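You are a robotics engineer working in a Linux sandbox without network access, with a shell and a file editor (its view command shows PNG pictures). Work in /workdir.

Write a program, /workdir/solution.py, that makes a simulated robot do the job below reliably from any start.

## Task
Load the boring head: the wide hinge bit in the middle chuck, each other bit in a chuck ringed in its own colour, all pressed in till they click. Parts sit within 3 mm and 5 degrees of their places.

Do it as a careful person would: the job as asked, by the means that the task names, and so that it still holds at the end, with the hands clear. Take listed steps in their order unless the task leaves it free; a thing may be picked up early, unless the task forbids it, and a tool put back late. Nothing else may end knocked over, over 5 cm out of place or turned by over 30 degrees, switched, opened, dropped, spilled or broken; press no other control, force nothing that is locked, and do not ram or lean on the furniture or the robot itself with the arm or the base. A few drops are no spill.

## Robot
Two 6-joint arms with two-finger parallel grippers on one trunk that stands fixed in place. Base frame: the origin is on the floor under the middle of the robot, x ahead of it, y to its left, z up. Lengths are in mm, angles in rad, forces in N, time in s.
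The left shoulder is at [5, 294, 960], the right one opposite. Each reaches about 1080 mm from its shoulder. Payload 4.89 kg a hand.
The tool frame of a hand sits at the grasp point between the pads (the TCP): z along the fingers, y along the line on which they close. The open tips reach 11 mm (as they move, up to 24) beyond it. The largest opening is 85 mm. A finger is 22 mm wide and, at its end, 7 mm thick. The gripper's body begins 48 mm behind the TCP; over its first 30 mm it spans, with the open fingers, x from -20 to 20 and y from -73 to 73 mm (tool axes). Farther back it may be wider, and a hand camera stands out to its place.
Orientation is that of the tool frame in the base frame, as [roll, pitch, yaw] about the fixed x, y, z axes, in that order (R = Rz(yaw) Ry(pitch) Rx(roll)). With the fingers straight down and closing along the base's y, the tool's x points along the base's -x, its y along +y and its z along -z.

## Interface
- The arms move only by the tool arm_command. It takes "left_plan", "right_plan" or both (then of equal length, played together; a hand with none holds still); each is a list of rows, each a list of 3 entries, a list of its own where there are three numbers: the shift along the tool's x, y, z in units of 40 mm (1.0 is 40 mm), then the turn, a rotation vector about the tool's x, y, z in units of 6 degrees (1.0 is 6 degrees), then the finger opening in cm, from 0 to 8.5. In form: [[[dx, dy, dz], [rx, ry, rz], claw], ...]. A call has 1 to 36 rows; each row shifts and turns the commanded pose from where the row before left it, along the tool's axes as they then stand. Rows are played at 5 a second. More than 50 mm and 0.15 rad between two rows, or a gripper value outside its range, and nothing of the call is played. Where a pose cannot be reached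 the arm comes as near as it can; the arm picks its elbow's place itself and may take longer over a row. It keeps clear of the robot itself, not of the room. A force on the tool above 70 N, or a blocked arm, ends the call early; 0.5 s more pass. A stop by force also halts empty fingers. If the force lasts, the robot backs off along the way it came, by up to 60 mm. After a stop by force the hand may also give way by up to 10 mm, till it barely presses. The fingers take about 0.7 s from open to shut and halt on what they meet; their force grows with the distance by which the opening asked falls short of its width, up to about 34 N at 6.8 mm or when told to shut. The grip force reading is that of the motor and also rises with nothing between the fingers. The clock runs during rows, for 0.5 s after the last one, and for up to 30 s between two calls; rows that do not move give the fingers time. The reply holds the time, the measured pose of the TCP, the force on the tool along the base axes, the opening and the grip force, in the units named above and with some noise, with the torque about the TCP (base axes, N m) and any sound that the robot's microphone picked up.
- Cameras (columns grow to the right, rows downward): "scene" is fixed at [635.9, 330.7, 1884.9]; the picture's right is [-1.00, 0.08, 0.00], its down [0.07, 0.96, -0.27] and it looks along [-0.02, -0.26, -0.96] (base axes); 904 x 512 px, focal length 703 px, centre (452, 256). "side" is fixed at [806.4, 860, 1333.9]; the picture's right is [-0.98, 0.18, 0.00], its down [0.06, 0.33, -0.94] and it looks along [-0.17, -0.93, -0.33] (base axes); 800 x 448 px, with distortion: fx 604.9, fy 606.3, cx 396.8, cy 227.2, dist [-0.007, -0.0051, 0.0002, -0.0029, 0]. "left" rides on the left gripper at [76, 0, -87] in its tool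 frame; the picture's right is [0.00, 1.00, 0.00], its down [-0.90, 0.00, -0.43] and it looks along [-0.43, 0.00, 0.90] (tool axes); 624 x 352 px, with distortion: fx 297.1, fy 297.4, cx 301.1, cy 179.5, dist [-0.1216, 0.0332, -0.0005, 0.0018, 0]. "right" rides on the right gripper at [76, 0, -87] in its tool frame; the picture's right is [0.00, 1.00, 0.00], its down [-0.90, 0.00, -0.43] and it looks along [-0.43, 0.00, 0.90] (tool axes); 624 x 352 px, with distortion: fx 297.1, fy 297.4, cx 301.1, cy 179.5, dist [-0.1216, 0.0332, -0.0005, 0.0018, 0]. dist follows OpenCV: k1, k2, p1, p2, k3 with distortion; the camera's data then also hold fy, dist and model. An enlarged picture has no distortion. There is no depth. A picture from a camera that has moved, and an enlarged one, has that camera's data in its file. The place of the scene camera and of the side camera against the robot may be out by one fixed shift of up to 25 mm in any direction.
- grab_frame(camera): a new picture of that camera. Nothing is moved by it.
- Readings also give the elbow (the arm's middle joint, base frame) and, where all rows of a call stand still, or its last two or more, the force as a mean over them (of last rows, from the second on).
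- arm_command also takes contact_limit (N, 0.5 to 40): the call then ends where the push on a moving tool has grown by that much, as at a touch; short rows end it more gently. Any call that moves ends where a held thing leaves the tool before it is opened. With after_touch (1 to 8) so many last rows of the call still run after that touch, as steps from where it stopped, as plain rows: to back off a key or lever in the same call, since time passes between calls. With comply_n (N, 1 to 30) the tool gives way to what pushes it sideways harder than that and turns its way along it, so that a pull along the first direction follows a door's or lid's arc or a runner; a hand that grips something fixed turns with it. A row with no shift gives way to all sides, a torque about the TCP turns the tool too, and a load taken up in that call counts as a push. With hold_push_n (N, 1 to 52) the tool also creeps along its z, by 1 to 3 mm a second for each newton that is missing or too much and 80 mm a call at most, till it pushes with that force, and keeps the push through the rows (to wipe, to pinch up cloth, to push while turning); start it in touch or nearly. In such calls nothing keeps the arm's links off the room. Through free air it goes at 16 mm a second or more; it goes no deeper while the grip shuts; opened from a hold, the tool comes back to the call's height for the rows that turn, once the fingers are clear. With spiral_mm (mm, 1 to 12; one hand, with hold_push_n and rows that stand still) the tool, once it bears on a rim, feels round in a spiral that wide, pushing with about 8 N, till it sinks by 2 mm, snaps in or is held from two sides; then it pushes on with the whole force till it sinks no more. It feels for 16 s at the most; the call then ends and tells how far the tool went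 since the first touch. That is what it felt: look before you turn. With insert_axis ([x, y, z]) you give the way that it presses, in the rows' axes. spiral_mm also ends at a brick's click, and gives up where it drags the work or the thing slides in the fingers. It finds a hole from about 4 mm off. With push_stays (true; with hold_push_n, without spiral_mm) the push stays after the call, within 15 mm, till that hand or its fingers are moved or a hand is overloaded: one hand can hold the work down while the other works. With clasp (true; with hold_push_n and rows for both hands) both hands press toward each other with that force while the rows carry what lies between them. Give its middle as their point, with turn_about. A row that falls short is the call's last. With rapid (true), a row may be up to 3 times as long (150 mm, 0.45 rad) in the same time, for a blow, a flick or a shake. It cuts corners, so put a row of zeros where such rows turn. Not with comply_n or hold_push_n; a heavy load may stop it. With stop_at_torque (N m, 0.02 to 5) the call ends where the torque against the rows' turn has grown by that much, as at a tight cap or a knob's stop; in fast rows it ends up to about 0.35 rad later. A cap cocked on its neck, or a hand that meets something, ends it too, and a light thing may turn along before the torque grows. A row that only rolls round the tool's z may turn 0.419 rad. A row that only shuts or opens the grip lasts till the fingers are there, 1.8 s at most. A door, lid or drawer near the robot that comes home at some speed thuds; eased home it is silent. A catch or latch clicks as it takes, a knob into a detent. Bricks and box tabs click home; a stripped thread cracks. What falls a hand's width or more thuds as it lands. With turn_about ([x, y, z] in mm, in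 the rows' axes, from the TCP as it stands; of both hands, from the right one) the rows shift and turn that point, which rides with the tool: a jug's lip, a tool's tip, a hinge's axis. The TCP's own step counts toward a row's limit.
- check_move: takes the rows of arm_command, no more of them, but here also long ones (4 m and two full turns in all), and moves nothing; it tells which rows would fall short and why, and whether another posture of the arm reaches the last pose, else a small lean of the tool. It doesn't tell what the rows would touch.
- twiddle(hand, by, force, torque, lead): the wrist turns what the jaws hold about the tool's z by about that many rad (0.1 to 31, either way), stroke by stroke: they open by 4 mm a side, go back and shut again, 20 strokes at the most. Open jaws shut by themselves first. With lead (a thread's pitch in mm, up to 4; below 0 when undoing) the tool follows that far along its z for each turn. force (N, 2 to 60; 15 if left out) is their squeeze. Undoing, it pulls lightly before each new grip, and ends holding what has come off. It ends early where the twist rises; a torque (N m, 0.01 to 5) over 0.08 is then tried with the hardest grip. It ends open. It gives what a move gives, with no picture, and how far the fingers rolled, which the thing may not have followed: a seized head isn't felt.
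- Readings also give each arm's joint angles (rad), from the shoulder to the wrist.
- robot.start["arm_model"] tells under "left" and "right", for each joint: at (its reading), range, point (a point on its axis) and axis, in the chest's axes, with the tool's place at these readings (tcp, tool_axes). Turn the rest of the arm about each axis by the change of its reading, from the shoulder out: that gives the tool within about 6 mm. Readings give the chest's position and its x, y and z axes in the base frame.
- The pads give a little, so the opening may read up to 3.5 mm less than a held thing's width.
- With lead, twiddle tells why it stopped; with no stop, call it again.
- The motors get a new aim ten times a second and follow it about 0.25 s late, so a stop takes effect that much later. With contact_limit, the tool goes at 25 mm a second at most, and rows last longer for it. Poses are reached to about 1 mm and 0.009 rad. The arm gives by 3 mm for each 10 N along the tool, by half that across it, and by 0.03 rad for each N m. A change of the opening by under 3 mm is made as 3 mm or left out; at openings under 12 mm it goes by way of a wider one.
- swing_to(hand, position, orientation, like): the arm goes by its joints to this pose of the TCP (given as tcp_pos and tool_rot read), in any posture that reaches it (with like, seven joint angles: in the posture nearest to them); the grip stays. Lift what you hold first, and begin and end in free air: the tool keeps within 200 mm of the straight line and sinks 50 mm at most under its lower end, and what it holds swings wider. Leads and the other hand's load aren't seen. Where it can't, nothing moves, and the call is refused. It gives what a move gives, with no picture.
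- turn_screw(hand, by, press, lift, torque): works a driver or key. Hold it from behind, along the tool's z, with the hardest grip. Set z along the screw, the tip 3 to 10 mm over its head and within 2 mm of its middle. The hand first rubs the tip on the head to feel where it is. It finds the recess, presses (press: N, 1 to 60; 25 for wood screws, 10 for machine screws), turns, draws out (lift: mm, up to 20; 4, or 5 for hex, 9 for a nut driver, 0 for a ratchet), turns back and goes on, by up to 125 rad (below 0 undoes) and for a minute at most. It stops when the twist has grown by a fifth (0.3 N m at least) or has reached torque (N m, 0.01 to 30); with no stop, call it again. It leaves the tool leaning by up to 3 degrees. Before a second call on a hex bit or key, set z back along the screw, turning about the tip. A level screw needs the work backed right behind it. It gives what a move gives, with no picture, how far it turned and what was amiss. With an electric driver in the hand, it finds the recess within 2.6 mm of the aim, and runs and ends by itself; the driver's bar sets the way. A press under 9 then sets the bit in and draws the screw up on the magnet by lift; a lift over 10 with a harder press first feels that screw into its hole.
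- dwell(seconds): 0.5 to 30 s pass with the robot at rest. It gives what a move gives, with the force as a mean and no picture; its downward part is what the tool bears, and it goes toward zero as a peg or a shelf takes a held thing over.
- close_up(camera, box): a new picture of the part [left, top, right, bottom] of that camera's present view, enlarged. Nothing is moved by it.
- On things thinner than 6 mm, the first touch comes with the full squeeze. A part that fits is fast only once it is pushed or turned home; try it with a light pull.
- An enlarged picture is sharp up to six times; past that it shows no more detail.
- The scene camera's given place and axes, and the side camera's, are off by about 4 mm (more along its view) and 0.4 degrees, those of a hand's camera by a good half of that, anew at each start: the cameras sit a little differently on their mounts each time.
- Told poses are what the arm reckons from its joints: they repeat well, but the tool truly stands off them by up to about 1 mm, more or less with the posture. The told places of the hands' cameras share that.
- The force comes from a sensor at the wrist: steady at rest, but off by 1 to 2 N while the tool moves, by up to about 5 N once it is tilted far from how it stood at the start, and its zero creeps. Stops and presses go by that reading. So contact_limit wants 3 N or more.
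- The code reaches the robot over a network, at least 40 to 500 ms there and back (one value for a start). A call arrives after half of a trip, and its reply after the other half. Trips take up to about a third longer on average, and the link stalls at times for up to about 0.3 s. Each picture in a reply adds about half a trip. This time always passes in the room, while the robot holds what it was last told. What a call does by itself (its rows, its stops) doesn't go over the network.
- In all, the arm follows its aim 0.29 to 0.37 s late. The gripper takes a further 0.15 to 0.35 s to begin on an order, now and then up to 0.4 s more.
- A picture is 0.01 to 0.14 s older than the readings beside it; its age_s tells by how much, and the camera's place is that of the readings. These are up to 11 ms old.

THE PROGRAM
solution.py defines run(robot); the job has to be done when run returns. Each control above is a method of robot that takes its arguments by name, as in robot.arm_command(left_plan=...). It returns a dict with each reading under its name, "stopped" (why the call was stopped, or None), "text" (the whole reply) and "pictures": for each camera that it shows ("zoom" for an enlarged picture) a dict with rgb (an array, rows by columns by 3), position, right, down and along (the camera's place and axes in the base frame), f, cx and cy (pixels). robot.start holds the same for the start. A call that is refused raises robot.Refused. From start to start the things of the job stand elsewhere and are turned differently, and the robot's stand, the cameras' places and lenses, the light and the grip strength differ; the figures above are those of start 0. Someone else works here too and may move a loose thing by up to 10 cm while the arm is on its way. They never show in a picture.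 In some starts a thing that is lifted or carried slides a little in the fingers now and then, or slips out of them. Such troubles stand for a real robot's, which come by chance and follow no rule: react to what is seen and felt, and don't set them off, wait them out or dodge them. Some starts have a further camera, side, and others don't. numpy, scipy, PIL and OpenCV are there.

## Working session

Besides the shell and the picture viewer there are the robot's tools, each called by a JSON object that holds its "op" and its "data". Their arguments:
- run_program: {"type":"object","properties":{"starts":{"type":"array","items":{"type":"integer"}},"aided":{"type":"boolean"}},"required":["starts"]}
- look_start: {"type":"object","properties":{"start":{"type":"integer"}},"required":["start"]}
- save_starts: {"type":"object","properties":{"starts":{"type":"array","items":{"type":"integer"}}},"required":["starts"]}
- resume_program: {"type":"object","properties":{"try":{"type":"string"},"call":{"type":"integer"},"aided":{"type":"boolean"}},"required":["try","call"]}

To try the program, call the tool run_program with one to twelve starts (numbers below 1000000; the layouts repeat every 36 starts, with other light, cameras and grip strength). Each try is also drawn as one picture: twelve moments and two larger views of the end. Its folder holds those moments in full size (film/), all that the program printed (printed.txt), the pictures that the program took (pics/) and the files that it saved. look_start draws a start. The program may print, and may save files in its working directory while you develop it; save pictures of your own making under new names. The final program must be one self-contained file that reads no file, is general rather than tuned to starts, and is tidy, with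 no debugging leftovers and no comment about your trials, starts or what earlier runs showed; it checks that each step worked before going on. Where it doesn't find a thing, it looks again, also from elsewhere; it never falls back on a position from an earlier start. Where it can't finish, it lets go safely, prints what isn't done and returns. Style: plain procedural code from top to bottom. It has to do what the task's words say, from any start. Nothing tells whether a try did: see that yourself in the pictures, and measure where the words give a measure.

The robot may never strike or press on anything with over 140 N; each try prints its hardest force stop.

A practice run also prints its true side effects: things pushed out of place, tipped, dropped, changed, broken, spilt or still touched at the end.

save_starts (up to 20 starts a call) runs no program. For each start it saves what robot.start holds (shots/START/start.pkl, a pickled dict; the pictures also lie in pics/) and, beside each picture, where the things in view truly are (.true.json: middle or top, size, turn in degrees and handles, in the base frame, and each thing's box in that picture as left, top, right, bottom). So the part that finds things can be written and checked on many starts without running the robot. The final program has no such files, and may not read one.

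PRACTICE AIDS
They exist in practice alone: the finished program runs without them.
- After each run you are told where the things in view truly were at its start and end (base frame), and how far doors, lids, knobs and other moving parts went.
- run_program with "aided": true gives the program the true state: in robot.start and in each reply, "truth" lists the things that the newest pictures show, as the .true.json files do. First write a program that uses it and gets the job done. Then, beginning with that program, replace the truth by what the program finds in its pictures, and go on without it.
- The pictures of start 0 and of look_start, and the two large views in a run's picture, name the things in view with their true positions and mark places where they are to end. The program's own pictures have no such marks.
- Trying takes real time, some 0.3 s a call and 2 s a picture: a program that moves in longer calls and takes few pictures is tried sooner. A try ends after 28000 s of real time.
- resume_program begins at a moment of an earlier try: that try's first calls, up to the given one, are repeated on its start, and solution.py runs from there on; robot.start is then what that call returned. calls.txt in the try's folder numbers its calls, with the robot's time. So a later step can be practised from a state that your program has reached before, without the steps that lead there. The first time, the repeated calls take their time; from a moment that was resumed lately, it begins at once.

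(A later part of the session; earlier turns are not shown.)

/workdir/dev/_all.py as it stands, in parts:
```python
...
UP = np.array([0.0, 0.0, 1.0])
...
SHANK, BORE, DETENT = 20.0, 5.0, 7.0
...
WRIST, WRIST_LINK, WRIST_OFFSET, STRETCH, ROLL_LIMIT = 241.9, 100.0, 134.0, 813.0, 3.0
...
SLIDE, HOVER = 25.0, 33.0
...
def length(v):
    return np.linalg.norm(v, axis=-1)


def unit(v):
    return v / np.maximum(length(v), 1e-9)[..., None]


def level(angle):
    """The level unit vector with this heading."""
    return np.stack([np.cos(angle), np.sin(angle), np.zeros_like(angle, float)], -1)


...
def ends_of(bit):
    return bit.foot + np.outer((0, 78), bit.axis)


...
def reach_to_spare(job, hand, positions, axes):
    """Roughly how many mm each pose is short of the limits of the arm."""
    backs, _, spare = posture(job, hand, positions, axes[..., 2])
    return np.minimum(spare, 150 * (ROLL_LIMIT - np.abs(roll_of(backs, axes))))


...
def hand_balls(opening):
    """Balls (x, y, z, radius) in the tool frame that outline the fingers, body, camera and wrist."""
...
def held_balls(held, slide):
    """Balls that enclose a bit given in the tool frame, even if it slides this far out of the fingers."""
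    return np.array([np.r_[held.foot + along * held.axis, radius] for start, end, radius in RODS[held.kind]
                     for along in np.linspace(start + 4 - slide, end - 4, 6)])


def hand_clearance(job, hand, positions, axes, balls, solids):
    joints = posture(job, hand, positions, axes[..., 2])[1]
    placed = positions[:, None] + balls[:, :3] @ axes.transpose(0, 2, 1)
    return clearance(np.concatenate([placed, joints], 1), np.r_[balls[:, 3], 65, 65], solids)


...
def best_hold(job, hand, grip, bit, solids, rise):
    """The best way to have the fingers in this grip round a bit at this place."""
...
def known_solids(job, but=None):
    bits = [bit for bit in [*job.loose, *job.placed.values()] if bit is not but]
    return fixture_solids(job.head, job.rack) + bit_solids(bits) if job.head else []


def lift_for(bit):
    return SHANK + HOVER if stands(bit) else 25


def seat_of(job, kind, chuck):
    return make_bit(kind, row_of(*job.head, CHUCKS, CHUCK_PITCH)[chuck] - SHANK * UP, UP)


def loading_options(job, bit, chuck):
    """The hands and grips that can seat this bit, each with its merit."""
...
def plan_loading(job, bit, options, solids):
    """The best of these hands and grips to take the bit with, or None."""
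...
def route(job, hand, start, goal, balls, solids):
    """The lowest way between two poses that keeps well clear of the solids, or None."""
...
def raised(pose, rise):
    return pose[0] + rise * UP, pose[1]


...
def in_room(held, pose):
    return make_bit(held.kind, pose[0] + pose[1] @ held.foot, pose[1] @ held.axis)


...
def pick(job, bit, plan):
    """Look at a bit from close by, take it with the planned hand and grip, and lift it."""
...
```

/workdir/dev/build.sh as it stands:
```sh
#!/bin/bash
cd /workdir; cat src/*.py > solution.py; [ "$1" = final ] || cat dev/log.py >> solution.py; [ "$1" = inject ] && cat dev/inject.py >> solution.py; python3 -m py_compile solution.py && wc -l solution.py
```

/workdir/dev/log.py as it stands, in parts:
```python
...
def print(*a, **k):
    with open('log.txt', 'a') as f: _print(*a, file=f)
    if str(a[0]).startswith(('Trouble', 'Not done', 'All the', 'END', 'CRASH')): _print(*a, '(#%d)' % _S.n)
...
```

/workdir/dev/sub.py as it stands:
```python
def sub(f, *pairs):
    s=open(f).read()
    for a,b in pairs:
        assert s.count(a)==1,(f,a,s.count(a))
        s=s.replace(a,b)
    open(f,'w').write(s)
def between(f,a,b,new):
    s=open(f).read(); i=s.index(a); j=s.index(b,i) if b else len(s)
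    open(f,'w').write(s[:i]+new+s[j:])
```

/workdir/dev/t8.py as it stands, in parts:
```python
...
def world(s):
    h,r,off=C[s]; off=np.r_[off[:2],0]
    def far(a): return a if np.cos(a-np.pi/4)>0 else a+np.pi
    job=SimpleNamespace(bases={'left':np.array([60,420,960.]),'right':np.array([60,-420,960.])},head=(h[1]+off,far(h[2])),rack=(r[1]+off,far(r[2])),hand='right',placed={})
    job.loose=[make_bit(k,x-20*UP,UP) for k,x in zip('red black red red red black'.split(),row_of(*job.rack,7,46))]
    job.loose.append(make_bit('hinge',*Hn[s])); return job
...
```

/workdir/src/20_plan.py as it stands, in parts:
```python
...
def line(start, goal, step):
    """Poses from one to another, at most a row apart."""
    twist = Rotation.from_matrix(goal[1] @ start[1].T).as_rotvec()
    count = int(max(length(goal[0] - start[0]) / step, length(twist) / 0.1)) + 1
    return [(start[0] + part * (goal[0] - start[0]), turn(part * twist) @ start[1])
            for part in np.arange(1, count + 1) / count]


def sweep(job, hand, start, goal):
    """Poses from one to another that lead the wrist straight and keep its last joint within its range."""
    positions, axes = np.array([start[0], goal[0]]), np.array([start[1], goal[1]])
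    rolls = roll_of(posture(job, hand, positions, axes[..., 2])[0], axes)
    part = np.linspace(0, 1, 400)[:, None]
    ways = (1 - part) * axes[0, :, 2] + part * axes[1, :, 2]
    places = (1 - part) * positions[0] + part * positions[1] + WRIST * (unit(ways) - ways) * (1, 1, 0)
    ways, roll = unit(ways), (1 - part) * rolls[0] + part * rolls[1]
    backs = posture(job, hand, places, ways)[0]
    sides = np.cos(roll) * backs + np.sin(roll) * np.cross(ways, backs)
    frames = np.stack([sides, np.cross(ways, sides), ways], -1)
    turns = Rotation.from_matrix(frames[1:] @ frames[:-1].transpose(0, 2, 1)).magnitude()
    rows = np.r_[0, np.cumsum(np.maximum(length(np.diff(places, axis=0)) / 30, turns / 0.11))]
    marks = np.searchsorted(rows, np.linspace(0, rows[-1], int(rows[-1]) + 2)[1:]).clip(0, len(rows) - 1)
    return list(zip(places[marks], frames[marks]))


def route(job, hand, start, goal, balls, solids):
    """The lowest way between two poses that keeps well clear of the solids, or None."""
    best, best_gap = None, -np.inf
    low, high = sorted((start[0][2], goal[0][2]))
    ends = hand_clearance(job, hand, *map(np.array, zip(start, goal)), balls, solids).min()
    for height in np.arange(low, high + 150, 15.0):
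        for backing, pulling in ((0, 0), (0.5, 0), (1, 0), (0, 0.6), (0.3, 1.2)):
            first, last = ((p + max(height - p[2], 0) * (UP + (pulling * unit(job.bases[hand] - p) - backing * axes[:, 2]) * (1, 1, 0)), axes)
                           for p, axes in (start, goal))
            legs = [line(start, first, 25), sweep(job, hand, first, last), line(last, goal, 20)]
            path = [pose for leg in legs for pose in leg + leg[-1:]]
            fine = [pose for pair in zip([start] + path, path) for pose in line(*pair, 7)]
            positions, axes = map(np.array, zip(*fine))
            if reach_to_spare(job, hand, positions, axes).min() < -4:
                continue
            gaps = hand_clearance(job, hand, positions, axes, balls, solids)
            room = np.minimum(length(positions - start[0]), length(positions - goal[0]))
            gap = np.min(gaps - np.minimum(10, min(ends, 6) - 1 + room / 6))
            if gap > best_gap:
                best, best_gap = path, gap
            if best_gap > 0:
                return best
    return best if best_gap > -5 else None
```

```bash
cd /workdir; cat dev/t8.py dev/t9.py dev/stat.py dev/log.py dev/inject.py dev/sub.py; ls dev runs | head -120
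```

```text
exec(open('/workdir/dev/lib.py').read())
C=L('dev/coarse.pkl'); Hn=L('dev/hinge.pkl')
def world(s):
    h,r,off=C[s]; off=np.r_[off[:2],0]
    def far(a): return a if np.cos(a-np.pi/4)>0 else a+np.pi
    job=SimpleNamespace(bases={'left':np.array([60,420,960.]),'right':np.array([60,-420,960.])},head=(h[1]+off,far(h[2])),rack=(r[1]+off,far(r[2])),hand='right',placed={})
    job.loose=[make_bit(k,x-20*UP,UP) for k,x in zip('red black red red red black'.split(),row_of(*job.rack,7,46))]
    job.loose.append(make_bit('hinge',*Hn[s])); return job
def desc(R): return '%.0f/%.0f'%(np.degrees(heading_of(R[:,2])),np.degrees(np.arccos(-R[2,2])))
if __name__=='__main__':
  for s in range(36):
    job=world(s); t=time.time(); out=[]
    for b,c in zip(job.loose,[6,5,4,2,0,1,3]):
        pass
    for i,c in [(0,6),(1,5),(2,4),(3,2),(5,1),(4,0),(6,3)]:
        b=job.loose[i]; O=loading_options(job,b,c); p=plan_loading(job,b,O,known_solids(job,b))
        if p: out.append('%s%d %s %.1f'%(p.hand[0],p.grip.slant,desc(p.pick.pose[1]),p.merit)); job.hand=p.hand
        else: out.append('NONE')
        if c==3: out.append('h %.0f '%np.degrees(heading_of(b.axis))+str([(o[0][0],o[1].slant) for o in O]).replace("'","").replace(', ','').replace('(','').replace(')',' '))
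        st=seat_of(job,b.kind,c); b.foot,b.axis=st.foot,st.axis
    print(s,' | '.join(out),'t %.1f'%(time.time()-t),flush=True)
__name__='x'; exec(open('/workdir/dev/t8.py').read())
ims=[]
for s in (map(int,sys.argv[1:]) if sys.argv[1:] else range(36)):
    job=world(s); t=time.time()
    for i,c in [(0,6),(1,5),(2,4),(3,2),(5,1),(4,0)]:
        b=job.loose[i]; st=seat_of(job,b.kind,c); b.foot,b.axis=st.foot,st.axis
    b=job.loose[6]; O=loading_options(job,b,3); p=plan_loading(job,b,O,known_solids(job,b))
    pic=L(f'shots/{s}/start.pkl')['pictures']['scene']; pic=dict(pic,position=pic['position']+np.r_[C[s][2][:2],0])
    T=free_places(pic,b,job.head,known_solids(job,b)); t1=time.time()-t
    q=plan_shifting(job,b,O,T)
    im=pic['rgb'].copy()
    for x in T: cv2.line(im,*[project(pic,x.foot+k*x.axis).astype(int).tolist() for k in (0,78)],(0,0,255),1)
    msg='direct %.1f'%p.merit if p else 'direct none'
    if q:
        draw(pic,bit_outline('hinge',q.target.foot,q.target.axis,pic['position'])[0][::2],im=im); l=plan_loading(job,q.target,O,known_solids(job,b))
        msg+=' | %s w%d b%d flip%d pick %s %.1f o%d place %s %.1f h %.0f->%.0f load %s'%(q.hand,q.grip.width,0,q.grip.held.axis[0]>0,desc(q.pick.pose[1]),q.pick.merit,q.pick.opening,desc(q.place.pose[1]),q.place.merit,np.degrees(heading_of(b.axis)),np.degrees(heading_of(q.target.axis)),l and '%s%d %.1f'%(l.hand,np.degrees(np.arccos(-l.grip.held.axis[2])),l.merit))
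    else: msg+=' | NO SHIFT'
    print(s,len(T),msg,'t %.1f %.1f'%(t1,time.time()-t),flush=True)
    u=project(pic,job.head[0]/2+b.foot/2).astype(int); im=np.pad(im,((200,200),(200,200),(0,0))); ims.append(label(im[u[1]+40:u[1]+360,u[0]+40:u[0]+360],str(s)))
sheet(ims,6,'dev/m.jpg')
import sys,glob,re,numpy as np
for d in sorted(glob.glob('/workdir/runs/%03d_*'%int(sys.argv[1])),key=lambda x:int(x.split('start')[1])):
    T=open(d+'/log.txt').read().split('\n'); out=[]
    fits={}
    for l in T:
        m=re.match(r'\s+fit #(\d+) (\w+) share (\S+) foot \[(.*?)\] moved \[(.*?)\] turned (\S+) head \S+ slope (\S+)(?: TRUTH .* err \[(.*?)\] tilt (\d+))?',l)
        if m:
            fits.setdefault(int(m[1]),[]).append((float(m[3]),m[2],np.array(m[4].split(),float),np.array(m[5].split(),float),float(m[7]),np.array(m[8].split(),float) if m[8] else np.zeros(3),int(m[9] or 0)))
    best={n:max(v,key=lambda x:x[0]) for n,v in fits.items()}
    low=[(n,b[0]) for n,b in best.items() if b[0]<0.55]
    many=[(n,len(v),best[n][0],best[n][5].tolist(),best[n][6]) for n,v in fits.items() if len(v)>4]
    bad=[(n,b[1],b[5].tolist()) for n,b in best.items() if np.linalg.norm(b[5])>2.8]
    taps=[];c=0
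    for l in T:
        if re.search(" rows [57] ",l) and 'contact' not in l and re.search(r'w (\d+\.\d)/(\d\d)',l) and re.search(r'F \[.*?(\S+)\s*\] w',l) and float(re.search(r'err \[.*?(\S+)\s*\] F',l)[1])>4: c+=1
        if l.startswith(('LOAD','END')): taps.append(c);c=0
    F=max(np.linalg.norm(np.array(m.split(),float)) for m in re.findall(r' F \[(.*?)\]','\n'.join(T)))
    g=[int(x) for x in re.findall(r'w 7\.\d/(\d\d)','\n'.join(T))]
    st=[re.search(r'#\d+',l)[0] for l in T if 'stopped' in l and l.startswith('   #')]
    print(d.split('start')[1],'grip',int(np.median(g)) if g else 0,'F %.0f'%F,'rim',''.join(str(min(t,9)) for t in taps[1:]),'stops',*st,'| low',low if low else '','| many',many if many else '','| bad',bad if bad else '')


# ======== practice logging (not part of the final program)
import time as _time, pickle as _pickle, traceback as _tb
np.set_printoptions(suppress=True, precision=1, linewidth=220)
_S = SimpleNamespace(job=None, truth=[], n=0, t0=_time.time())
_print = print
def print(*a, **k):
    with open('log.txt', 'a') as f: _print(*a, file=f)
    if str(a[0]).startswith(('Trouble', 'Not done', 'All the', 'END', 'CRASH')): _print(*a, '(#%d)' % _S.n)
def _desc(R): return 'az%.0f/t%.0f' % (np.degrees(heading_of(R[:, 2])), np.degrees(np.arccos(np.clip(-R[2, 2], -1, 1))))
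def _wrap(name, after=None, before=None):
    f = globals()[name]
    def g(*a, **k):
        if before: before(*a, **k)
        r = f(*a, **k)
        if after: after(r, *a, **k)
        return r
    globals()[name] = g
class _Robot:
    def __init__(s, r): s.r = r; s.start = r.start; s.Refused = r.Refused
    def __getattr__(s, n):
        f = getattr(s.r, n)
        def g(**k):
            r = f(**k); _S.n += 1
            if r.get('truth'): _S.truth = r['truth']
            return r
        return g
def _near(c):
    T = [t for t in _S.truth if 'bit' in t['name'] and 'block' not in t['name']]
    if not T: return ''
    t = min(T, key=lambda t: length(c - t['centre']))
    return 'TRUTH %s err %s tilt %s' % (t['name'][:5], c - t['centre'], t['tilt'])
def _dump(job):
    d = {k: v for k, v in job.__dict__.items() if k not in ('robot', 'now', 'cameras')}
    d['cameras'] = {c: dict(p, rgb=p['rgb'].shape) for c, p in job.cameras.items()}
    _pickle.dump(d, open('j%03d.pkl' % _S.n, 'wb'))
def _load(robot, run, n):
    import glob
    d = _pickle.load(open(glob.glob('/workdir/runs/%s/j%03d.pkl' % (run, n))[0], 'rb')); _S.n = n
    d['cameras'] = {c: dict(p, rgb=np.zeros(p['rgb'], 'u1')) for c, p in d['cameras'].items()}
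    return SimpleNamespace(robot=_Robot(robot), now=robot.start, **d)
def _play(r, job, poses, rest=1, **o):
    _dump(job)
    h = job.hand; p, R = pose_of(job, h); n = job.now
    extra = ' | '.join(l for l in n['text'].split('\n') if not l.startswith(('chest', 'left_', 'right_', 'time_s', 'left joints', 'right joints')))
    print('   #%d t%.0f %s rows %d at %s %s err %s F %s w %.1f/%.0f %s %s' % (_S.n, n['time_s'], h[0], len(poses), p, _desc(R), (p - poses[-1][0]) if poses else '', np.array(n[h + '_force']), n[h + '_gripper_width'], n[h + '_finger_force'], ','.join(o), extra.replace('; the commanded pose is now the measured one', '').replace('; the commanded pose now lies on the row\'s line, as far along as the tool got', '')), flush=True)
def _look(r, job, camera, *a, **k):
    r['n'] = _S.n; _dump(job)
    _pickle.dump(dict(r, rgb=cv2.imencode('.png', r['rgb'])[1], truth=_S.truth, pose=pose_of(job, job.hand), hand=job.hand, gap=finger_gap(job)), open('p%03d.pkl' % _S.n, 'wb'))
def _save(pic, pts, tag, old=None):
    im = pic['rgb'].copy()
    for P, col in ((old, (0, 120, 255)), (pts, (0, 255, 0))):
        if P is not None:
            for u in project(pic, P):
                if np.abs(u).max() < 5000: cv2.circle(im, np.round(u * 16).astype(int).tolist(), 10, col, -1, cv2.LINE_AA, 4)
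    cv2.putText(im, '%d %s' % (pic['n'], tag), (3, 14), 0, .5, (255, 0, 255), 1, cv2.LINE_AA)
    cv2.imwrite('f%03d.jpg' % pic['n'], im[..., ::-1])
def _fit_bit(r, pic, bit, twists, solids, *k):
    b, sh = r; pics = [pic]; e = pics[0]['position']
    _pickle.dump((bit, twists, solids, k, b, sh), open('b%03d.pkl' % pics[0]['n'], 'wb'))
    print('   fit #%d %s share %.2f foot %s moved %s turned %.1f head %.0f slope %.1f %s' % (pics[0]['n'], b.kind, sh, b.foot, b.foot - bit.foot, np.degrees(np.arccos(min(1, b.axis @ bit.axis))), np.degrees(heading_of(b.axis)), np.degrees(np.arcsin(np.clip(b.axis[2],-1,1))), _near(b.foot + 39.3 * b.axis)))
    if _S.__dict__.get('best', (0, 0))[0] == pic['n'] and _S.best[1] > sh: return
    _S.best = pic['n'], sh
    _save(pics[0], bit_outline(b.kind, b.foot, b.axis, e)[0], '%s %.2f' % (b.kind, sh), bit_outline(b.kind, bit.foot, bit.axis, e)[0][::4])
def _fit_head(r, pic, *a):
    pics = [pic]
    print('   head #%d' % pics[0]['n'], r[0][0], '%.2f share %.2f' % (np.degrees(r[0][1]), r[1]))
    _save(pics[0], circles(row_of(*r[0], 7, 32), BORE)[0], 'head %.2f' % r[1])
def _plan(r, job, bit, *a):
    if r and bit.__dict__.get('kind') and (len(a) and not _S.__dict__.get('quiet')):
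        print('PLAN %s w%.0f axis %s pick %s %.1f total %.1f' % (r.hand, r.grip.width, r.grip.held.axis, _desc(r.pick.pose[1]), r.pick.merit, r.merit), 'to %s h%.0f' % (r.target.foot, np.degrees(heading_of(r.target.axis))) if hasattr(r, 'target') else '')
def _quiet(*a): _S.quiet = True
def _loud(r, *a): _S.quiet = False; _plan(r, *a)
_wrap('play', _play); _wrap('look', _look); _wrap('fit_bit', _fit_bit); _wrap('fit_head', _fit_head)
_wrap('plan_loading', _plan); _wrap('plan_shifting', _loud, _quiet)
_wrap('fit_fingers', lambda r, pic, pose, w: print('   fingers #%d' % pic['n'], pose[1].T @ (pose[0] - r[0]), '%.2f' % r[1]))
_wrap('survey_head', lambda r, job: print('HEAD', job.head, job.rings, job.offsets))
_wrap('survey_rack', lambda r, job: print('RACK', job.rack, [(b.kind, b.foot) for b in job.loose]))
_wrap('fit_rack', lambda r, pic, rack, filled: (print('   rack #%d' % pic['n'], r[0][0], '%.2f share %.2f' % (np.degrees(r[0][1]), r[1]), ''.join('x' if f else 'o' for f in filled), [t['centre'] for t in _S.truth if 'block' in t['name']]), _save(pic, circles(row_of(*r[0], 7, 46), BORE)[0], 'rack %.2f' % r[1])))
_wrap('load', before=lambda job, c: print('LOAD', c, 'call', _S.n, 'real %.0f' % (_time.time() - _S.t0)))
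_wrap('search_lying', lambda r, *a: print('   lying', [(round(s, 2), b.foot) for s, b in r]))
_run = run
def run(robot):
    try: _run(_Robot(robot))
    except Exception: print('CRASH', _tb.format_exc())
    print('END calls', _S.n, 'real %.0f' % (_time.time() - _S.t0))


# ---- injected drops
import os as _os
_no = int(_os.getcwd().split('start')[-1]) if 'start' in _os.getcwd() else 0
_rng = np.random.default_rng(_no)
_S.mode = _no % 4; _S.drops = {int(_rng.choice([4, 5]))} if _S.mode != 0 else {6}; _S.carries = 0
_travel = travel
def _drop(job):
    job.openings[job.hand] = job.grip.width + 8; play(job, [], rest=5); set_fingers(job, 0)
    check_grip(job)
def travel(job, goal, slide=0.0):
    if slide and length(pose_of(job, job.hand)[0] - goal[0]) > 40:
        _S.carries += 1
        if _S.carries - 1 in _S.drops and _S.mode in (0, 3):
            balls = np.vstack([hand_balls(finger_gap(job)), held_balls(job.grip.held, slide)])
            path = route(job, job.hand, pose_of(job, job.hand), goal, balls, known_solids(job))
            k = int(_rng.integers(4, 9))
            play(job, path[:k], rest=1)
            print('Trouble INJECTED at row %d of %d' % (k, len(path)), job.grip.held.kind, in_room(job.grip.held, pose_of(job, job.hand)).foot)
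            _drop(job)
    return _travel(job, goal, slide)
_tap = tap_for_bore
def tap_for_bore(job, seat, hold):
    if _S.carries - 1 in _S.drops and _S.mode in (1, 2):
        _S.drops = set()
        if _S.mode == 2: job.grip.origin = make_bit(seat.kind, job.grip.origin.foot, -UP + 0.001)
        raise RuntimeError('INJECTED put back %d' % _S.mode)
    return _tap(job, seat, hold)
def sub(f, *pairs):
    s=open(f).read()
    for a,b in pairs:
        assert s.count(a)==1,(f,a,s.count(a))
        s=s.replace(a,b)
    open(f,'w').write(s)
def between(f,a,b,new):
    s=open(f).read(); i=s.index(a); j=s.index(b,i) if b else len(s)
    open(f,'w').write(s[:i]+new+s[j:])
dev:
_all.py
a.txt
b.txt
base.py
build.sh
coarse.pkl
e1.py
e2.py
e3.py
e4.py
e5.py
e6.py
exp.sh
hinge.pkl
inject.py
lib.py
list.py
list.txt
log.py
m.jpg
m2.jpg
m3.jpg
mont.py
o_ga.png
o_gb.png
o_gb12.png
o_gb30.png
o_gb50.png
p1.png
p2.png
p3_904.png
p3_957.png
p4.png
sheet0.jpg
sheet1.jpg
sheet2.jpg
sheet2.py
sheet3.jpg
sheet4.jpg
sheet5.jpg
src_v20
stat.py
sub.py
t1.py
t10.py
t11.py
t12.py
t13.py
t14.py
t15.py
t16.py
t17.py
t18.py
t19.py
t2.py
t20.py
t21.py
t22.py
t23.py
t24.py
t3.py
t4.py
t5.py
t6.py
t7.py
t8.py
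t9.py
t9_0.txt
t9_18.txt
t9_27.txt
t9_9.txt

runs:
002_start1
004_start0
005_start0
006_start0
007_start0
008_start1
009_start1
010_start1
010_start2
010_start3
010_start4
011_start3
012_start3
013_start2
013_start3
014_start1
014_start2
014_start4
014_start5
014_start6
014_start7
014_start8
014_start9
015_start10
015_start11
015_start12
015_start13
015_start14
015_start15
015_start16
015_start17
015_start18
015_start19
015_start20
015_start7
016_start17
017_start17
018_start17
019_start15
020_start21
020_start22
020_start23
020_start24
020_start25
020_start26
020_start27
```

```bash
cd /workdir; cat dev/lib.py; cat > dev/t25.py <<'E'
__name__='x'; exec(open('/workdir/dev/t8.py').read())
from multiprocessing import Pool
def one(s):
    job=world(s); out=[]; 
    for i,c in [(0,6),(1,5),(2,4),(3,2),(5,1),(4,0),(6,3)]:
        b=job.loose[i]; O=loading_options(job,b,c); p=plan_loading(job,b,O,known_solids(job,b))
        st=seat_of(job,b.kind,c)
        if p:
            job.hand=p.hand; solids=known_solids(job,b)
            hold=best_hold(job,p.hand,p.grip,st,solids,SHANK+HOVER)
            balls=np.vstack([hand_balls(p.grip.width),held_balls(p.grip.held,SLIDE)])
            a=raised(p.pick.pose,lift_for(b)); g=raised(hold.pose,SHANK+HOVER)
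            t=time.time(); path=route(job,p.hand,a,g,balls,solids); t=time.time()-t
            if path is None: out.append('NOROUTE')
            else:
                P=np.array([ends_of(in_room(p.grip.held,q)).mean(0) for q in [a]+path])-job.head[0]
                al,ac=P@level(job.head[1]),P@level(job.head[1]+np.pi/2)
                out.append('%s r%2d ac %3.0f+%2.0f al %4.0f-%2.0f z%3.0f'%(p.hand[0],len(path),max(ac[0],ac[-1]),ac.max()-max(ac[0],ac[-1]),min(al[0],al[-1]),min(al[0],al[-1])-al.min(),P[:,2].max()))
        else: out.append('NONE')
        b.foot,b.axis=st.foot,st.axis
    return '%2d '%s+' | '.join(out[i] for i in (0,3,5,6))
import builtins; sys.modules['__main__'].one=one; one.__module__='__main__'
with Pool(4) as pool:
    for r in pool.imap(one,range(36)): print(r,flush=True)
E
nproc; dev/build.sh final; time python3 dev/t25.py
```

```text
import glob, pickle, json, time, sys
src=''.join(open(f).read() for f in sorted(glob.glob('/workdir/src/*.py')))
open('/workdir/dev/_all.py','w').write(src)
exec(compile(src,'/workdir/dev/_all.py','exec'))
np.set_printoptions(suppress=True,precision=2,linewidth=200)
L=lambda f:pickle.load(open(f,'rb'))
def truth(s):
    th={}
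    for f in glob.glob(f'/workdir/shots/{s}/pics/*.true.json'):
        for t in json.load(open(f))['things']: th[(t['name'],tuple(t['centre']))]=t
    return list(th.values())
def pose_r(r,h): return np.array(r[h+'_tcp_pos'],float), Rotation.from_euler('xyz',r[h+'_tool_rot']).as_matrix()
def draw(pic,pts,col=(0,255,0),im=None,k=1):
    if im is None: im=cv2.resize(pic['rgb'],None,fx=k,fy=k,interpolation=cv2.INTER_CUBIC)
    for u in project(pic,pts):
        if np.abs(u).max()<5000: cv2.circle(im,(np.round(((u+.5)*k-.5)*16).astype(int)).tolist(),10,col,-1,cv2.LINE_AA,4)
    return im
def sheet(ims,cols,name):
    h=max(i.shape[0] for i in ims);w=max(i.shape[1] for i in ims)
    W=np.zeros((h*((len(ims)+cols-1)//cols),w*cols,3),'u1')
    for k,i in enumerate(ims): W[k//cols*h:k//cols*h+i.shape[0],k%cols*w:k%cols*w+i.shape[1]]=i
    cv2.imwrite(name,W[...,::-1],[cv2.IMWRITE_JPEG_QUALITY,92])
def label(im,t): 
    im=np.ascontiguousarray(im); cv2.putText(im,t,(3,14),0,.5,(255,0,255),1,cv2.LINE_AA); return im
def P(run,n):
    p=L(glob.glob(f'/workdir/runs/{run:03d}_*/p{n:03d}.pkl')[0]); p['rgb']=cv2.imdecode(p['rgb'],1); return p
2
1344 solution.py
 0 l r15 ac  86+ 0 al -111- 0 z 75 | l r11 ac 103+ 0 al  -32- 0 z 75 | l r17 ac 108+73 al  -96- 1 z 75 | NONE
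 1 r r16 ac 120+ 0 al -113- 0 z 75 | r r12 ac 125+ 0 al  -32- 0 z 75 | r r14 ac 127+ 8 al  -96- 1 z 75 | l r43 ac  30+ 0 al    0- 0 z238
 2 r r17 ac 121+ 0 al -149- 0 z 75 | r r12 ac 123+ 0 al  -32- 0 z 75 | r r13 ac 124+ 4 al  -96- 1 z 75 | l r38 ac  69+182 al    0- 2 z100
 3 r r13 ac  82+ 0 al  -49- 0 z 75 | r r12 ac  85+ 0 al  -32- 0 z 75 | r r17 ac  86+12 al  -96-23 z 90 | NONE
 4 l r16 ac 100+ 0 al -130- 0 z 75 | l r11 ac 110+ 0 al  -32- 0 z 75 | l r14 ac 113+23 al  -96- 1 z 75 | l r25 ac  64+75 al    0- 1 z100
 5 l r16 ac 116+ 0 al -145- 0 z 75 | l r12 ac 119+ 0 al  -32- 0 z 75 | l r14 ac 120+12 al  -96- 1 z 75 | NONE
 6 r r15 ac 114+ 0 al  -99- 0 z 75 | r r11 ac  93+ 0 al  -32- 0 z 75 | r r14 ac  85+13 al  -96- 4 z 75 | l r28 ac 114+156 al    0- 4 z100
 7 l r13 ac  81+ 0 al  -54- 0 z 75 | l r12 ac  88+ 0 al  -32- 0 z 75 | l r18 ac  91+69 al  -96- 1 z 75 | l r29 ac 159+64 al    0- 0 z 72
 8 r r14 ac 123+ 0 al  -66- 0 z 75 | r r13 ac 113+ 0 al  -32- 0 z 75 | r r16 ac 110+ 7 al  -96- 4 z 75 | NONE
 9 r r13 ac  88+ 0 al  -57- 0 z 75 | r r12 ac  98+ 0 al  -32- 0 z 75 | r r17 ac 101+ 6 al  -96-10 z 90 | NONE
10 r r16 ac 105+ 0 al -139- 0 z 75 | r r11 ac 110+ 0 al  -32- 0 z 75 | r r13 ac 111+ 8 al  -96- 1 z 75 | l r22 ac 107+63 al   -0- 0 z 72
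11 r r15 ac 133+ 0 al  -92- 0 z 75 | r r13 ac 131+ 0 al  -32- 0 z 75 | r r15 ac 130+ 6 al  -96- 4 z 75 | NONE
12 r r15 ac 120+ 0 al  -77- 0 z 75 | r r13 ac 124+ 0 al  -32- 0 z 75 | r r16 ac 126+ 5 al  -96- 4 z 75 | NONE
13 r r16 ac 127+ 0 al -115- 0 z 75 | r r12 ac 122+ 0 al  -32- 0 z 75 | r r14 ac 121+ 9 al  -96- 2 z 75 | NONE
14 r r13 ac 101+ 0 al  -43- 0 z 75 | r r13 ac 101+ 0 al  -32- 0 z 75 | r r18 ac 101+16 al  -96-23 z 90 | r r41 ac 134+65 al    0-14 z160
15 l r16 ac  92+ 0 al -134- 0 z 75 | l r11 ac 100+ 0 al  -32- 0 z 75 | l r14 ac 102+25 al  -96- 1 z 75 | l r35 ac  81+188 al    0- 9 z115
16 r r17 ac 135+ 0 al -142- 0 z 75 | r r12 ac 127+ 0 al  -32- 0 z 75 | r r13 ac 125+ 4 al  -96- 1 z 75 | NONE
17 r r17 ac 113+ 0 al -156- 0 z 75 | r r11 ac 108+ 0 al  -32- 0 z 75 | r r13 ac 107+ 5 al  -96- 1 z 75 | NONE
18 l r16 ac 126+ 0 al -137- 0 z 75 | l r11 ac 103+ 0 al  -32- 0 z 75 | l r14 ac  95+25 al  -96- 1 z 75 | l r45 ac  60+134 al    0- 0 z 76
19 l r16 ac 128+ 0 al -122- 0 z 75 | l r12 ac 133+ 0 al  -32- 0 z 75 | l r15 ac 135+23 al  -96- 1 z 75 | NONE
20 l r15 ac  92+ 0 al -123- 0 z 75 | l r11 ac 109+ 0 al  -32- 0 z 75 | l r14 ac 115+25 al  -96- 1 z 75 | NONE
21 l r16 ac  95+ 0 al -143- 0 z 75 | l r11 ac 112+ 0 al  -32- 0 z 75 | l r14 ac 117+12 al  -96- 1 z 75 | NONE
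22 r r14 ac 121+ 0 al  -73- 0 z 75 | r r13 ac 116+ 0 al  -32- 0 z 75 | r r16 ac 114+11 al  -96- 4 z 75 | l r27 ac 150+135 al    0- 0 z 85
23 r r14 ac  87+ 0 al  -77- 0 z 75 | r r12 ac  78+ 0 al  -32- 0 z 75 | r r17 ac  75+17 al  -96-23 z 90 | NONE
24 l r17 ac 128+ 0 al -146- 0 z 75 | l r11 ac 114+ 0 al  -32- 0 z 75 | l r14 ac 109+25 al  -96- 1 z 75 | l r37 ac 146+31 al    0- 0 z 72
25 r r16 ac 116+ 0 al -122- 0 z 75 | r r12 ac 121+ 0 al  -32- 0 z 75 | r r14 ac 123+10 al  -96- 1 z 75 | NONE
26 r r15 ac 128+ 0 al  -87- 0 z 75 | r r12 ac 116+ 0 al  -32- 0 z 75 | r r15 ac 112+20 al  -96- 4 z 75 | NONE
27 l r14 ac 120+ 0 al  -54- 0 z 75 | l r13 ac 125+ 0 al  -32- 0 z 75 | l r18 ac 127+68 al  -96- 1 z 75 | NONE
28 r r15 ac 107+ 0 al  -95- 0 z 75 | r r12 ac 115+ 0 al  -32- 0 z 75 | r r15 ac 117+20 al  -96- 4 z 75 | NONE
29 r r14 ac 133+ 0 al  -53- 0 z 75 | r r12 ac 100+ 0 al  -32- 0 z 75 | r r17 ac  89+22 al  -96-22 z 90 | l r37 ac 133+17 al    0- 0 z 72
30 l r14 ac 110+ 0 al  -62- 0 z 75 | l r12 ac 103+ 0 al  -32- 0 z 75 | l r18 ac 100+71 al  -96- 1 z 75 | NONE
31 l r17 ac 135+ 0 al -151- 0 z 75 | l r12 ac 127+ 0 al  -32- 0 z 75 | l r14 ac 125+12 al  -96- 1 z 75 | NONE
32 l r17 ac  88+ 0 al -145- 0 z 90 | l r11 ac 100+ 0 al  -32- 0 z 75 | l r14 ac 104+25 al  -96- 1 z 75 | NONE
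33 r r13 ac  85+ 0 al  -46- 0 z 75 | r r12 ac  73+ 0 al  -32- 0 z 75 | r r17 ac  69+25 al  -96-22 z 90 | NONE
34 l r14 ac 113+ 0 al  -67- 0 z 75 | l r13 ac 117+ 0 al  -32- 0 z 75 | l r18 ac 119+69 al  -96- 1 z 75 | l r34 ac  18+ 0 al    0- 0 z147
35 r r15 ac 132+ 0 al  -91- 0 z 75 | r r13 ac 132+ 0 al  -32- 0 z 75 | r r15 ac 132+ 5 al  -96- 4 z 75 | NONE
real	1m21.061s
user	2m32.824s
sys	0m3.685s
```

```bash
cd /workdir; cp -r src dev/src_v22; cat > /tmp/e.py <<'E'
exec(open('/workdir/dev/sub.py').read())
sub('src/20_plan.py',
('''def sweep(job, hand, start, goal):
    """Poses from one to another that lead the wrist straight and keep its last joint within its range."""''',
'''def sweep(job, hand, start, goal, lead):
    """Poses from one to another that keep the last joint within its range and lead straight a point this far behind the TCP."""'''),
('+ WRIST * (unit(ways) - ways) * (1, 1, 0)','+ lead * (unit(ways) - ways) * (1, 1, 0)'))
between('src/20_plan.py','def route(',None,'''def route(job, hand, start, goal, balls, solids):
    """The lowest and straightest way between two poses that keeps well clear of the solids, or None."""
    best, best_gap = None, -np.inf
    low, high = sorted((start[0][2], goal[0][2]))
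    ends = hand_clearance(job, hand, *map(np.array, zip(start, goal)), balls, solids).min()
    shapes = [(rise, lead, backing, pulling) for rise in np.arange(0, high - low + 150, 15.0) for lead in np.linspace(0, WRIST, 4)
              for backing, pulling in ((0, 0), (0.5, 0), (1, 0), (0, 0.6), (0.3, 1.2))]
    for rise, lead, backing, pulling in sorted(shapes, key=lambda shape: shape[0] * (1 + sum(shape[2:]) / 2) + shape[1] / 3):
        first, last = ((p + max(low + rise - p[2], 0) * (UP + (pulling * unit(job.bases[hand] - p) - backing * axes[:, 2]) * (1, 1, 0)), axes)
                       for p, axes in (start, goal))
        legs = [line(start, first, 25), sweep(job, hand, first, last, lead), line(last, goal, 20)]
        path = [pose for leg in legs for pose in leg + leg[-1:]]
        if reach_to_spare(job, hand, *map(np.array, zip(*path))).min() < -4:
            continue
        positions, axes = map(np.array, zip(*(pose for pair in zip([start] + path, path) for pose in line(*pair, 7))))
        gaps = hand_clearance(job, hand, positions, axes, balls, solids)
        room = np.minimum(length(positions - start[0]), length(positions - goal[0]))
        gap = np.min(gaps - np.minimum(10, min(ends, 6) - 1 + room / 6))
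        if gap > best_gap:
            best, best_gap = path, gap
        if best_gap > 0:
            break
    return best if best_gap > -5 else None
''')
E
python3 /tmp/e.py; sed -i "s/P\[:,2\].max()))/P[:,2].max())+' t%.1f'%t)/; s/for i in (0,3,5,6)/for i in (0,5,6)/" dev/t25.py; time python3 dev/t25.py
```

```text
 0 l r15 ac  86+ 0 al -111- 0 z 75 t0.4 | l r15 ac 108+33 al  -96- 0 z 75 t0.6 | NONE
 1 r r16 ac 120+ 0 al -113- 0 z 75 t0.4 | r r14 ac 127+ 4 al  -96- 2 z 75 t0.6 | l r33 ac  30+44 al    0-14 z133 t9.6
 2 r r17 ac 121+ 0 al -149- 0 z 75 t0.5 | r r13 ac 124+ 4 al  -96- 1 z 75 t0.6 | l r37 ac  69+ 0 al    0- 0 z145 t4.5
 3 r r13 ac  82+ 0 al  -49- 0 z 75 t0.4 | r r18 ac  86+ 5 al  -96-19 z105 t1.1 | NONE
 4 l r16 ac 100+ 0 al -130- 0 z 75 t0.3 | l r14 ac 113+32 al  -96- 0 z 75 t0.6 | l r23 ac  64+45 al    0- 0 z 72 t5.6
 5 l r16 ac 116+ 0 al -145- 0 z 75 t0.4 | l r14 ac 120+12 al  -96- 1 z 75 t0.4 | NONE
 6 r r15 ac 114+ 0 al  -99- 0 z 75 t0.4 | r r15 ac  85+ 7 al  -96-10 z 90 t1.0 | l r24 ac 114+75 al    0- 1 z100 t3.9
 7 l r13 ac  81+ 0 al  -54- 0 z 75 t0.3 | l r18 ac  91+39 al  -96- 2 z 90 t1.1 | l r27 ac 159+28 al    0- 0 z 72 t1.4
 8 r r14 ac 123+ 0 al  -66- 0 z 75 t0.3 | r r17 ac 110+ 3 al  -96-10 z 90 t0.9 | NONE
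 9 r r13 ac  88+ 0 al  -57- 0 z 75 t0.4 | r r17 ac 101+ 6 al  -96-10 z 90 t1.0 | NONE
10 r r16 ac 105+ 0 al -139- 0 z 75 t0.5 | r r13 ac 111+ 3 al  -96- 2 z 75 t0.6 | l r20 ac 107+31 al   -0- 0 z 72 t0.8
11 r r15 ac 133+ 0 al  -92- 0 z 75 t0.3 | r r16 ac 130+ 2 al  -96-10 z 90 t1.1 | NONE
12 r r15 ac 120+ 0 al  -77- 0 z 75 t0.3 | r r17 ac 126+ 2 al  -96-10 z 90 t0.7 | NONE
13 r r16 ac 127+ 0 al -115- 0 z 75 t0.4 | r r14 ac 121+ 9 al  -96- 2 z 75 t0.6 | NONE
14 r r13 ac 101+ 0 al  -43- 0 z 75 t0.4 | r r18 ac 101+ 8 al  -96-18 z105 t1.4 | r r41 ac 134+65 al    0-14 z160 t6.5
15 l r16 ac  92+ 0 al -134- 0 z 75 t0.4 | l r14 ac 102+32 al  -96- 0 z 75 t0.5 | l r35 ac  81+ 0 al    0- 0 z160 t4.5
16 r r17 ac 135+ 0 al -142- 0 z 75 t0.5 | r r13 ac 125+ 4 al  -96- 1 z 75 t0.4 | NONE
17 r r17 ac 113+ 0 al -156- 0 z 75 t0.4 | r r13 ac 107+ 5 al  -96- 1 z 75 t0.6 | NONE
18 l r16 ac 126+ 0 al -137- 0 z 75 t0.5 | l r14 ac  95+33 al  -96- 0 z 75 t0.6 | l r42 ac  60+61 al    0- 0 z 76 t4.5
19 l r16 ac 128+ 0 al -122- 0 z 75 t0.4 | l r15 ac 135+11 al  -96- 1 z 75 t0.7 | NONE
20 l r15 ac  92+ 0 al -123- 0 z 75 t0.4 | l r14 ac 115+32 al  -96- 0 z 75 t0.6 | NONE
21 l r16 ac  95+ 0 al -143- 0 z 75 t0.4 | l r14 ac 117+12 al  -96- 1 z 75 t0.4 | NONE
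22 r r14 ac 121+ 0 al  -73- 0 z 75 t0.4 | r r16 ac 114+ 5 al  -96-10 z 90 t0.8 | l r23 ac 150+75 al    0- 0 z 72 t3.0
23 r r14 ac  87+ 0 al  -77- 0 z 75 t0.3 | r r17 ac  75+ 9 al  -96-19 z105 t1.4 | NONE
24 l r17 ac 128+ 0 al -146- 0 z 75 t0.5 | l r13 ac 109+12 al  -96- 1 z 75 t0.6 | l r37 ac 146+ 0 al    0- 0 z 72 t1.6
25 r r16 ac 116+ 0 al -122- 0 z 75 t0.4 | r r13 ac 123+ 6 al  -96- 2 z 75 t0.7 | NONE
26 r r15 ac 128+ 0 al  -87- 0 z 75 t0.4 | r r16 ac 112+11 al  -96-10 z 90 t0.8 | NONE
27 l r14 ac 120+ 0 al  -54- 0 z 75 t0.4 | l r18 ac 127+38 al  -96- 2 z 90 t0.9 | NONE
28 r r15 ac 107+ 0 al  -95- 0 z 75 t0.4 | r r16 ac 117+11 al  -96-10 z 90 t1.1 | NONE
29 r r14 ac 133+ 0 al  -53- 0 z 75 t0.4 | r r17 ac  89+11 al  -96-18 z105 t1.3 | l r37 ac 133+17 al    0- 0 z 72 t2.0
30 l r14 ac 110+ 0 al  -62- 0 z 75 t0.4 | l r18 ac 100+40 al  -96- 2 z 90 t1.3 | NONE
31 l r17 ac 135+ 0 al -151- 0 z 75 t0.4 | l r14 ac 125+12 al  -96- 1 z 75 t0.4 | NONE
32 l r17 ac  88+ 0 al -145- 0 z 90 t0.5 | l r14 ac 104+33 al  -96- 0 z 75 t0.6 | NONE
33 r r13 ac  85+ 0 al  -46- 0 z 75 t0.3 | r r18 ac  69+13 al  -96-18 z105 t1.0 | NONE
34 l r14 ac 113+ 0 al  -67- 0 z 75 t0.4 | l r18 ac 119+39 al  -96- 2 z 90 t0.4 | l r33 ac  18+44 al    0-13 z132 t4.2
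35 r r15 ac 132+ 0 al  -91- 0 z 75 t0.3 | r r16 ac 132+ 2 al  -96-10 z 90 t0.4 | NONE
real	1m49.119s
user	3m23.953s
sys	0m5.345s
```

```bash
cd /workdir; cat > /tmp/e.py <<'E'
exec(open('/workdir/dev/sub.py').read())
between('src/20_plan.py','def route(',None,'''def detour(job, hand, pose, height, backing, pulling):
    """The pose raised to this height and, in step with that, drawn back along the fingers and toward the shoulder."""
    position, axes = pose
    aside = (pulling * unit(job.bases[hand] - position) - backing * axes[:, 2]) * (1, 1, 0)
    return position + max(height - position[2], 0) * (UP + aside), axes


def route(job, hand, start, goal, balls, solids):
    """The lowest and straightest way between two poses that keeps well clear of the solids, or None."""
    def margin(poses):
        positions, axes = map(np.array, zip(*poses))
        if reach_to_spare(job, hand, positions, axes).min() < -4:
            return -np.inf
        room = np.minimum(length(positions - start[0]), length(positions - goal[0]))
        return np.min(hand_clearance(job, hand, positions, axes, balls, solids) - np.minimum(10, min(ends, 6) - 1 + room / 6))

    best, best_margin = None, -5
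    low, high = sorted((start[0][2], goal[0][2]))
    ends = hand_clearance(job, hand, *map(np.array, zip(start, goal)), balls, solids).min()
    shapes = [(rise, lead, *aside) for rise in np.arange(0, high - low + 150, 15.0) for lead in np.linspace(0, WRIST, 4)
              for aside in ((0, 0), (0.5, 0), (1, 0), (0, 0.6), (0.3, 1.2))]
    for rise, lead, *aside in sorted(shapes, key=lambda shape: shape[0] * (1 + sum(shape[2:]) / 2) + shape[1] / 3):
        first, last = (detour(job, hand, pose, low + rise, *aside) for pose in (start, goal))
        legs = [line(start, first, 25), sweep(job, hand, first, last, lead), line(last, goal, 20)]
        path = [pose for leg in legs for pose in leg + leg[-1:]]
        if margin(path) > best_margin:
            least = margin([pose for pair in zip([start] + path, path) for pose in line(*pair, 7)])
            if least > best_margin:
                best, best_margin = path, least
        if best_margin > 0:
            break
    return best
''')
E
python3 /tmp/e.py; sed -i 's/Pool(4)/Pool(2)/' dev/t25.py; time python3 dev/t25.py | grep -v NONE$; grep -n "Trouble\|^LOAD\|^PLAN\|^RACK" runs/022_start47/log.txt | cut -c1-200
```

```text
 1 r r16 ac 120+ 0 al -113- 0 z 75 t0.1 | r r14 ac 127+ 4 al  -96- 2 z 75 t0.2 | l r33 ac  30+44 al    0-14 z133 t2.0
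 2 r r17 ac 121+ 0 al -149- 0 z 75 t0.1 | r r13 ac 124+ 4 al  -96- 1 z 75 t0.1 | l r37 ac  69+ 0 al    0- 0 z145 t1.1
 4 l r16 ac 100+ 0 al -130- 0 z 75 t0.1 | l r14 ac 113+32 al  -96- 0 z 75 t0.2 | l r23 ac  64+45 al    0- 0 z 72 t2.6
 6 r r15 ac 114+ 0 al  -99- 0 z 75 t0.1 | r r15 ac  85+ 7 al  -96-10 z 90 t0.2 | l r24 ac 114+75 al    0- 1 z100 t0.8
 7 l r13 ac  81+ 0 al  -54- 0 z 75 t0.1 | l r18 ac  91+39 al  -96- 2 z 90 t0.2 | l r27 ac 159+28 al    0- 0 z 72 t0.4
10 r r16 ac 105+ 0 al -139- 0 z 75 t0.1 | r r13 ac 111+ 3 al  -96- 2 z 75 t0.2 | l r20 ac 107+31 al   -0- 0 z 72 t0.3
14 r r13 ac 101+ 0 al  -43- 0 z 75 t0.1 | r r18 ac 101+ 8 al  -96-18 z105 t0.3 | r r41 ac 134+65 al    0-14 z160 t1.5
15 l r16 ac  92+ 0 al -134- 0 z 75 t0.1 | l r14 ac 102+32 al  -96- 0 z 75 t0.1 | l r35 ac  81+ 0 al    0- 0 z160 t1.1
18 l r16 ac 126+ 0 al -137- 0 z 75 t0.1 | l r14 ac  95+33 al  -96- 0 z 75 t0.2 | l r42 ac  60+61 al    0- 0 z 76 t0.9
22 r r14 ac 121+ 0 al  -73- 0 z 75 t0.2 | r r16 ac 114+ 5 al  -96-10 z 90 t0.2 | l r23 ac 150+75 al    0- 0 z 72 t0.5
24 l r17 ac 128+ 0 al -146- 0 z 75 t0.1 | l r13 ac 109+12 al  -96- 1 z 75 t0.2 | l r37 ac 146+ 0 al    0- 0 z 72 t0.6
29 r r14 ac 133+ 0 al  -53- 0 z 75 t0.1 | r r17 ac  89+11 al  -96-18 z105 t0.3 | l r37 ac 133+17 al    0- 0 z 72 t0.6
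34 l r14 ac 113+ 0 al  -67- 0 z 75 t0.1 | l r18 ac 119+39 al  -96- 2 z 90 t0.2 | l r33 ac  18+44 al    0-13 z132 t1.6
12:LOAD 6 call 11 real 32
15:RACK (array([619.3,  77.2, 929.8]), np.float64(0.7542874029667652)) [('red', array([518.7, -17.3, 909.8])), ('black', array([552.3,  14.2, 909.8])), ('red', array([585.8,  45.7, 909.8])), ('red', a
16:PLAN right w8 axis [-0.5  0.  -0.9] pick az30/t30 -2.7 total -5.5 
42:LOAD 5 call 39 real 120
43:PLAN right w8 axis [-0.5  0.  -0.9] pick az30/t30 -2.7 total -5.6 
69:LOAD 4 call 63 real 193
70:PLAN right w8 axis [-0.5  0.  -0.9] pick az30/t30 -2.7 total -5.6 
77:Trouble: the bit is not in the fingers
80:LOAD 4 call 71 real 216
82:RACK (array([619.2,  77.3, 929.8]), np.float64(0.7514862368378956)) [('red', array([585.6,  45.9, 909.8])), ('red', array([619.2,  77.3, 909.8])), ('red', array([652.8, 108.8, 909.8])), ('black', a
83:PLAN right w8 axis [-0.5  0.  -0.9] pick az30/t30 -2.7 total -5.6 
108:LOAD 2 call 97 real 284
109:PLAN right w8 axis [-0.5  0.  -0.9] pick az30/t30 -2.7 total -5.5 
135:LOAD 1 call 121 real 350
136:PLAN right w8 axis [-0.5  0.  -0.9] pick az45/t30 -3.0 total -5.8 
144:Trouble INJECTED at row 7 of 17 black [ 651.2   62.5 1037.8]
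147:Trouble: the bit is not in the fingers
150:LOAD 1 call 132 real 382
152:RACK (array([619.6,  76.9, 929.8]), np.float64(0.7512708956604337)) [('red', array([653.3, 108.3, 909.8]))]
163:PLAN left w79 axis [0. 1. 0.] pick az-55/t6 -4.9 total -24.0 to [476.6 -81.6 908.8] h0
176:PLAN right w8 axis [-1.   0.  -0.3] pick az180/t15 -5.8 total -12.1 
178:PLAN right w79 axis [ 0. -1.  0.] pick az-90/t25 -5.5 total -23.9 to [ 604.8 -176.2  908.8] h0
190:Trouble: the chuck cannot be reached with the bit as it is held
197:LOAD 1 call 168 real 556
199:RACK (array([619.7,  76.9, 929.8]), np.float64(0.7511919038105029)) [('red', array([653.3, 108.3, 909.8]))]
209:PLAN right w8 axis [-1.   0.  -0.3] pick az-175/t15 -7.5 total -13.8 
210:PLAN left w79 axis [0. 1. 0.] pick az45/t1 -4.8 total -24.0 to [ 533.5 -163.8  908.8] h100
215:Trouble: the black bit cannot be taken as planned
218:LOAD 1 call 181 real 625
220:RACK (array([619.6,  76.9, 929.8]), np.float64(0.7517528743710337)) [('red', array([653.2, 108.3, 909.8]))]
230:PLAN right w8 axis [-1.   0.  -0.3] pick az-176/t15 -8.1 total -14.4 
231:PLAN right w79 axis [ 0. -1.  0.] pick az-92/t15 -5.1 total -23.4 to [ 604.5 -177.4  908.8] h0
253:Trouble: the chuck cannot be reached with the bit as it is held
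260:LOAD 1 call 204 real 711
262:RACK (array([619.7,  76.9, 929.8]), np.float64(0.7511425573408447)) [('red', array([653.3, 108.3, 909.8]))]
273:PLAN right w8 axis [-1.   0.  -0.3] pick az155/t16 -9.4 total -15.7 
274:PLAN right w79 axis [0. 1. 0.] pick az43/t1 -5.1 total -22.9 to [ 491.8 -114.6  908.8] h120
428:Trouble: the bit is not in the fingers
431:LOAD 1 call 359 real 1218
433:RACK (array([619.6,  77. , 929.8]), np.float64(0.7515918137699749)) [('red', array([653.2, 108.4, 909.8]))]
443:PLAN right w8 axis [-1.   0.  -0.3] pick az-164/t16 -8.6 total -14.9 
444:PLAN right w79 axis [ 0. -1.  0.] pick az-94/t3 -5.2 total -22.3 to [457.4 -59.  908.8] h-40
449:Trouble: the black bit cannot be taken as planned
452:LOAD 1 call 372 real 1277
454:RACK (array([619.6,  76.9, 929.8]), np.float64(0.7513224728640381)) [('red', array([653.2, 108.3, 909.8]))]
464:PLAN right w8 axis [-1.   0.  -0.3] pick az-153/t16 -10.0 total -16.3 
465:PLAN right w79 axis [ 0. -1.  0.] pick az146/t2 -5.3 total -22.4 to [457.4 -59.  908.8] h-40
536:LOAD 0 call 404 real 1385
537:PLAN right w8 axis [-0.5  0.  -0.9] pick az30/t30 -2.8 total -5.6 
562:LOAD 3 call 427 real 1443
565:RACK (array([619.6,  77. , 929.8]), np.float64(0.7516065410352742)) []
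570:PLAN left w12 axis [0. 1. 0.] pick az-60/t15 -3.6 total -16.5 to [792.3 110.2 904.5] h80
583:PLAN left w35 axis [-0.6  0.  -0.8] pick az-100/t39 -4.7 total -9.2 
real	1m23.111s
user	2m38.379s
sys	0m2.906s
```

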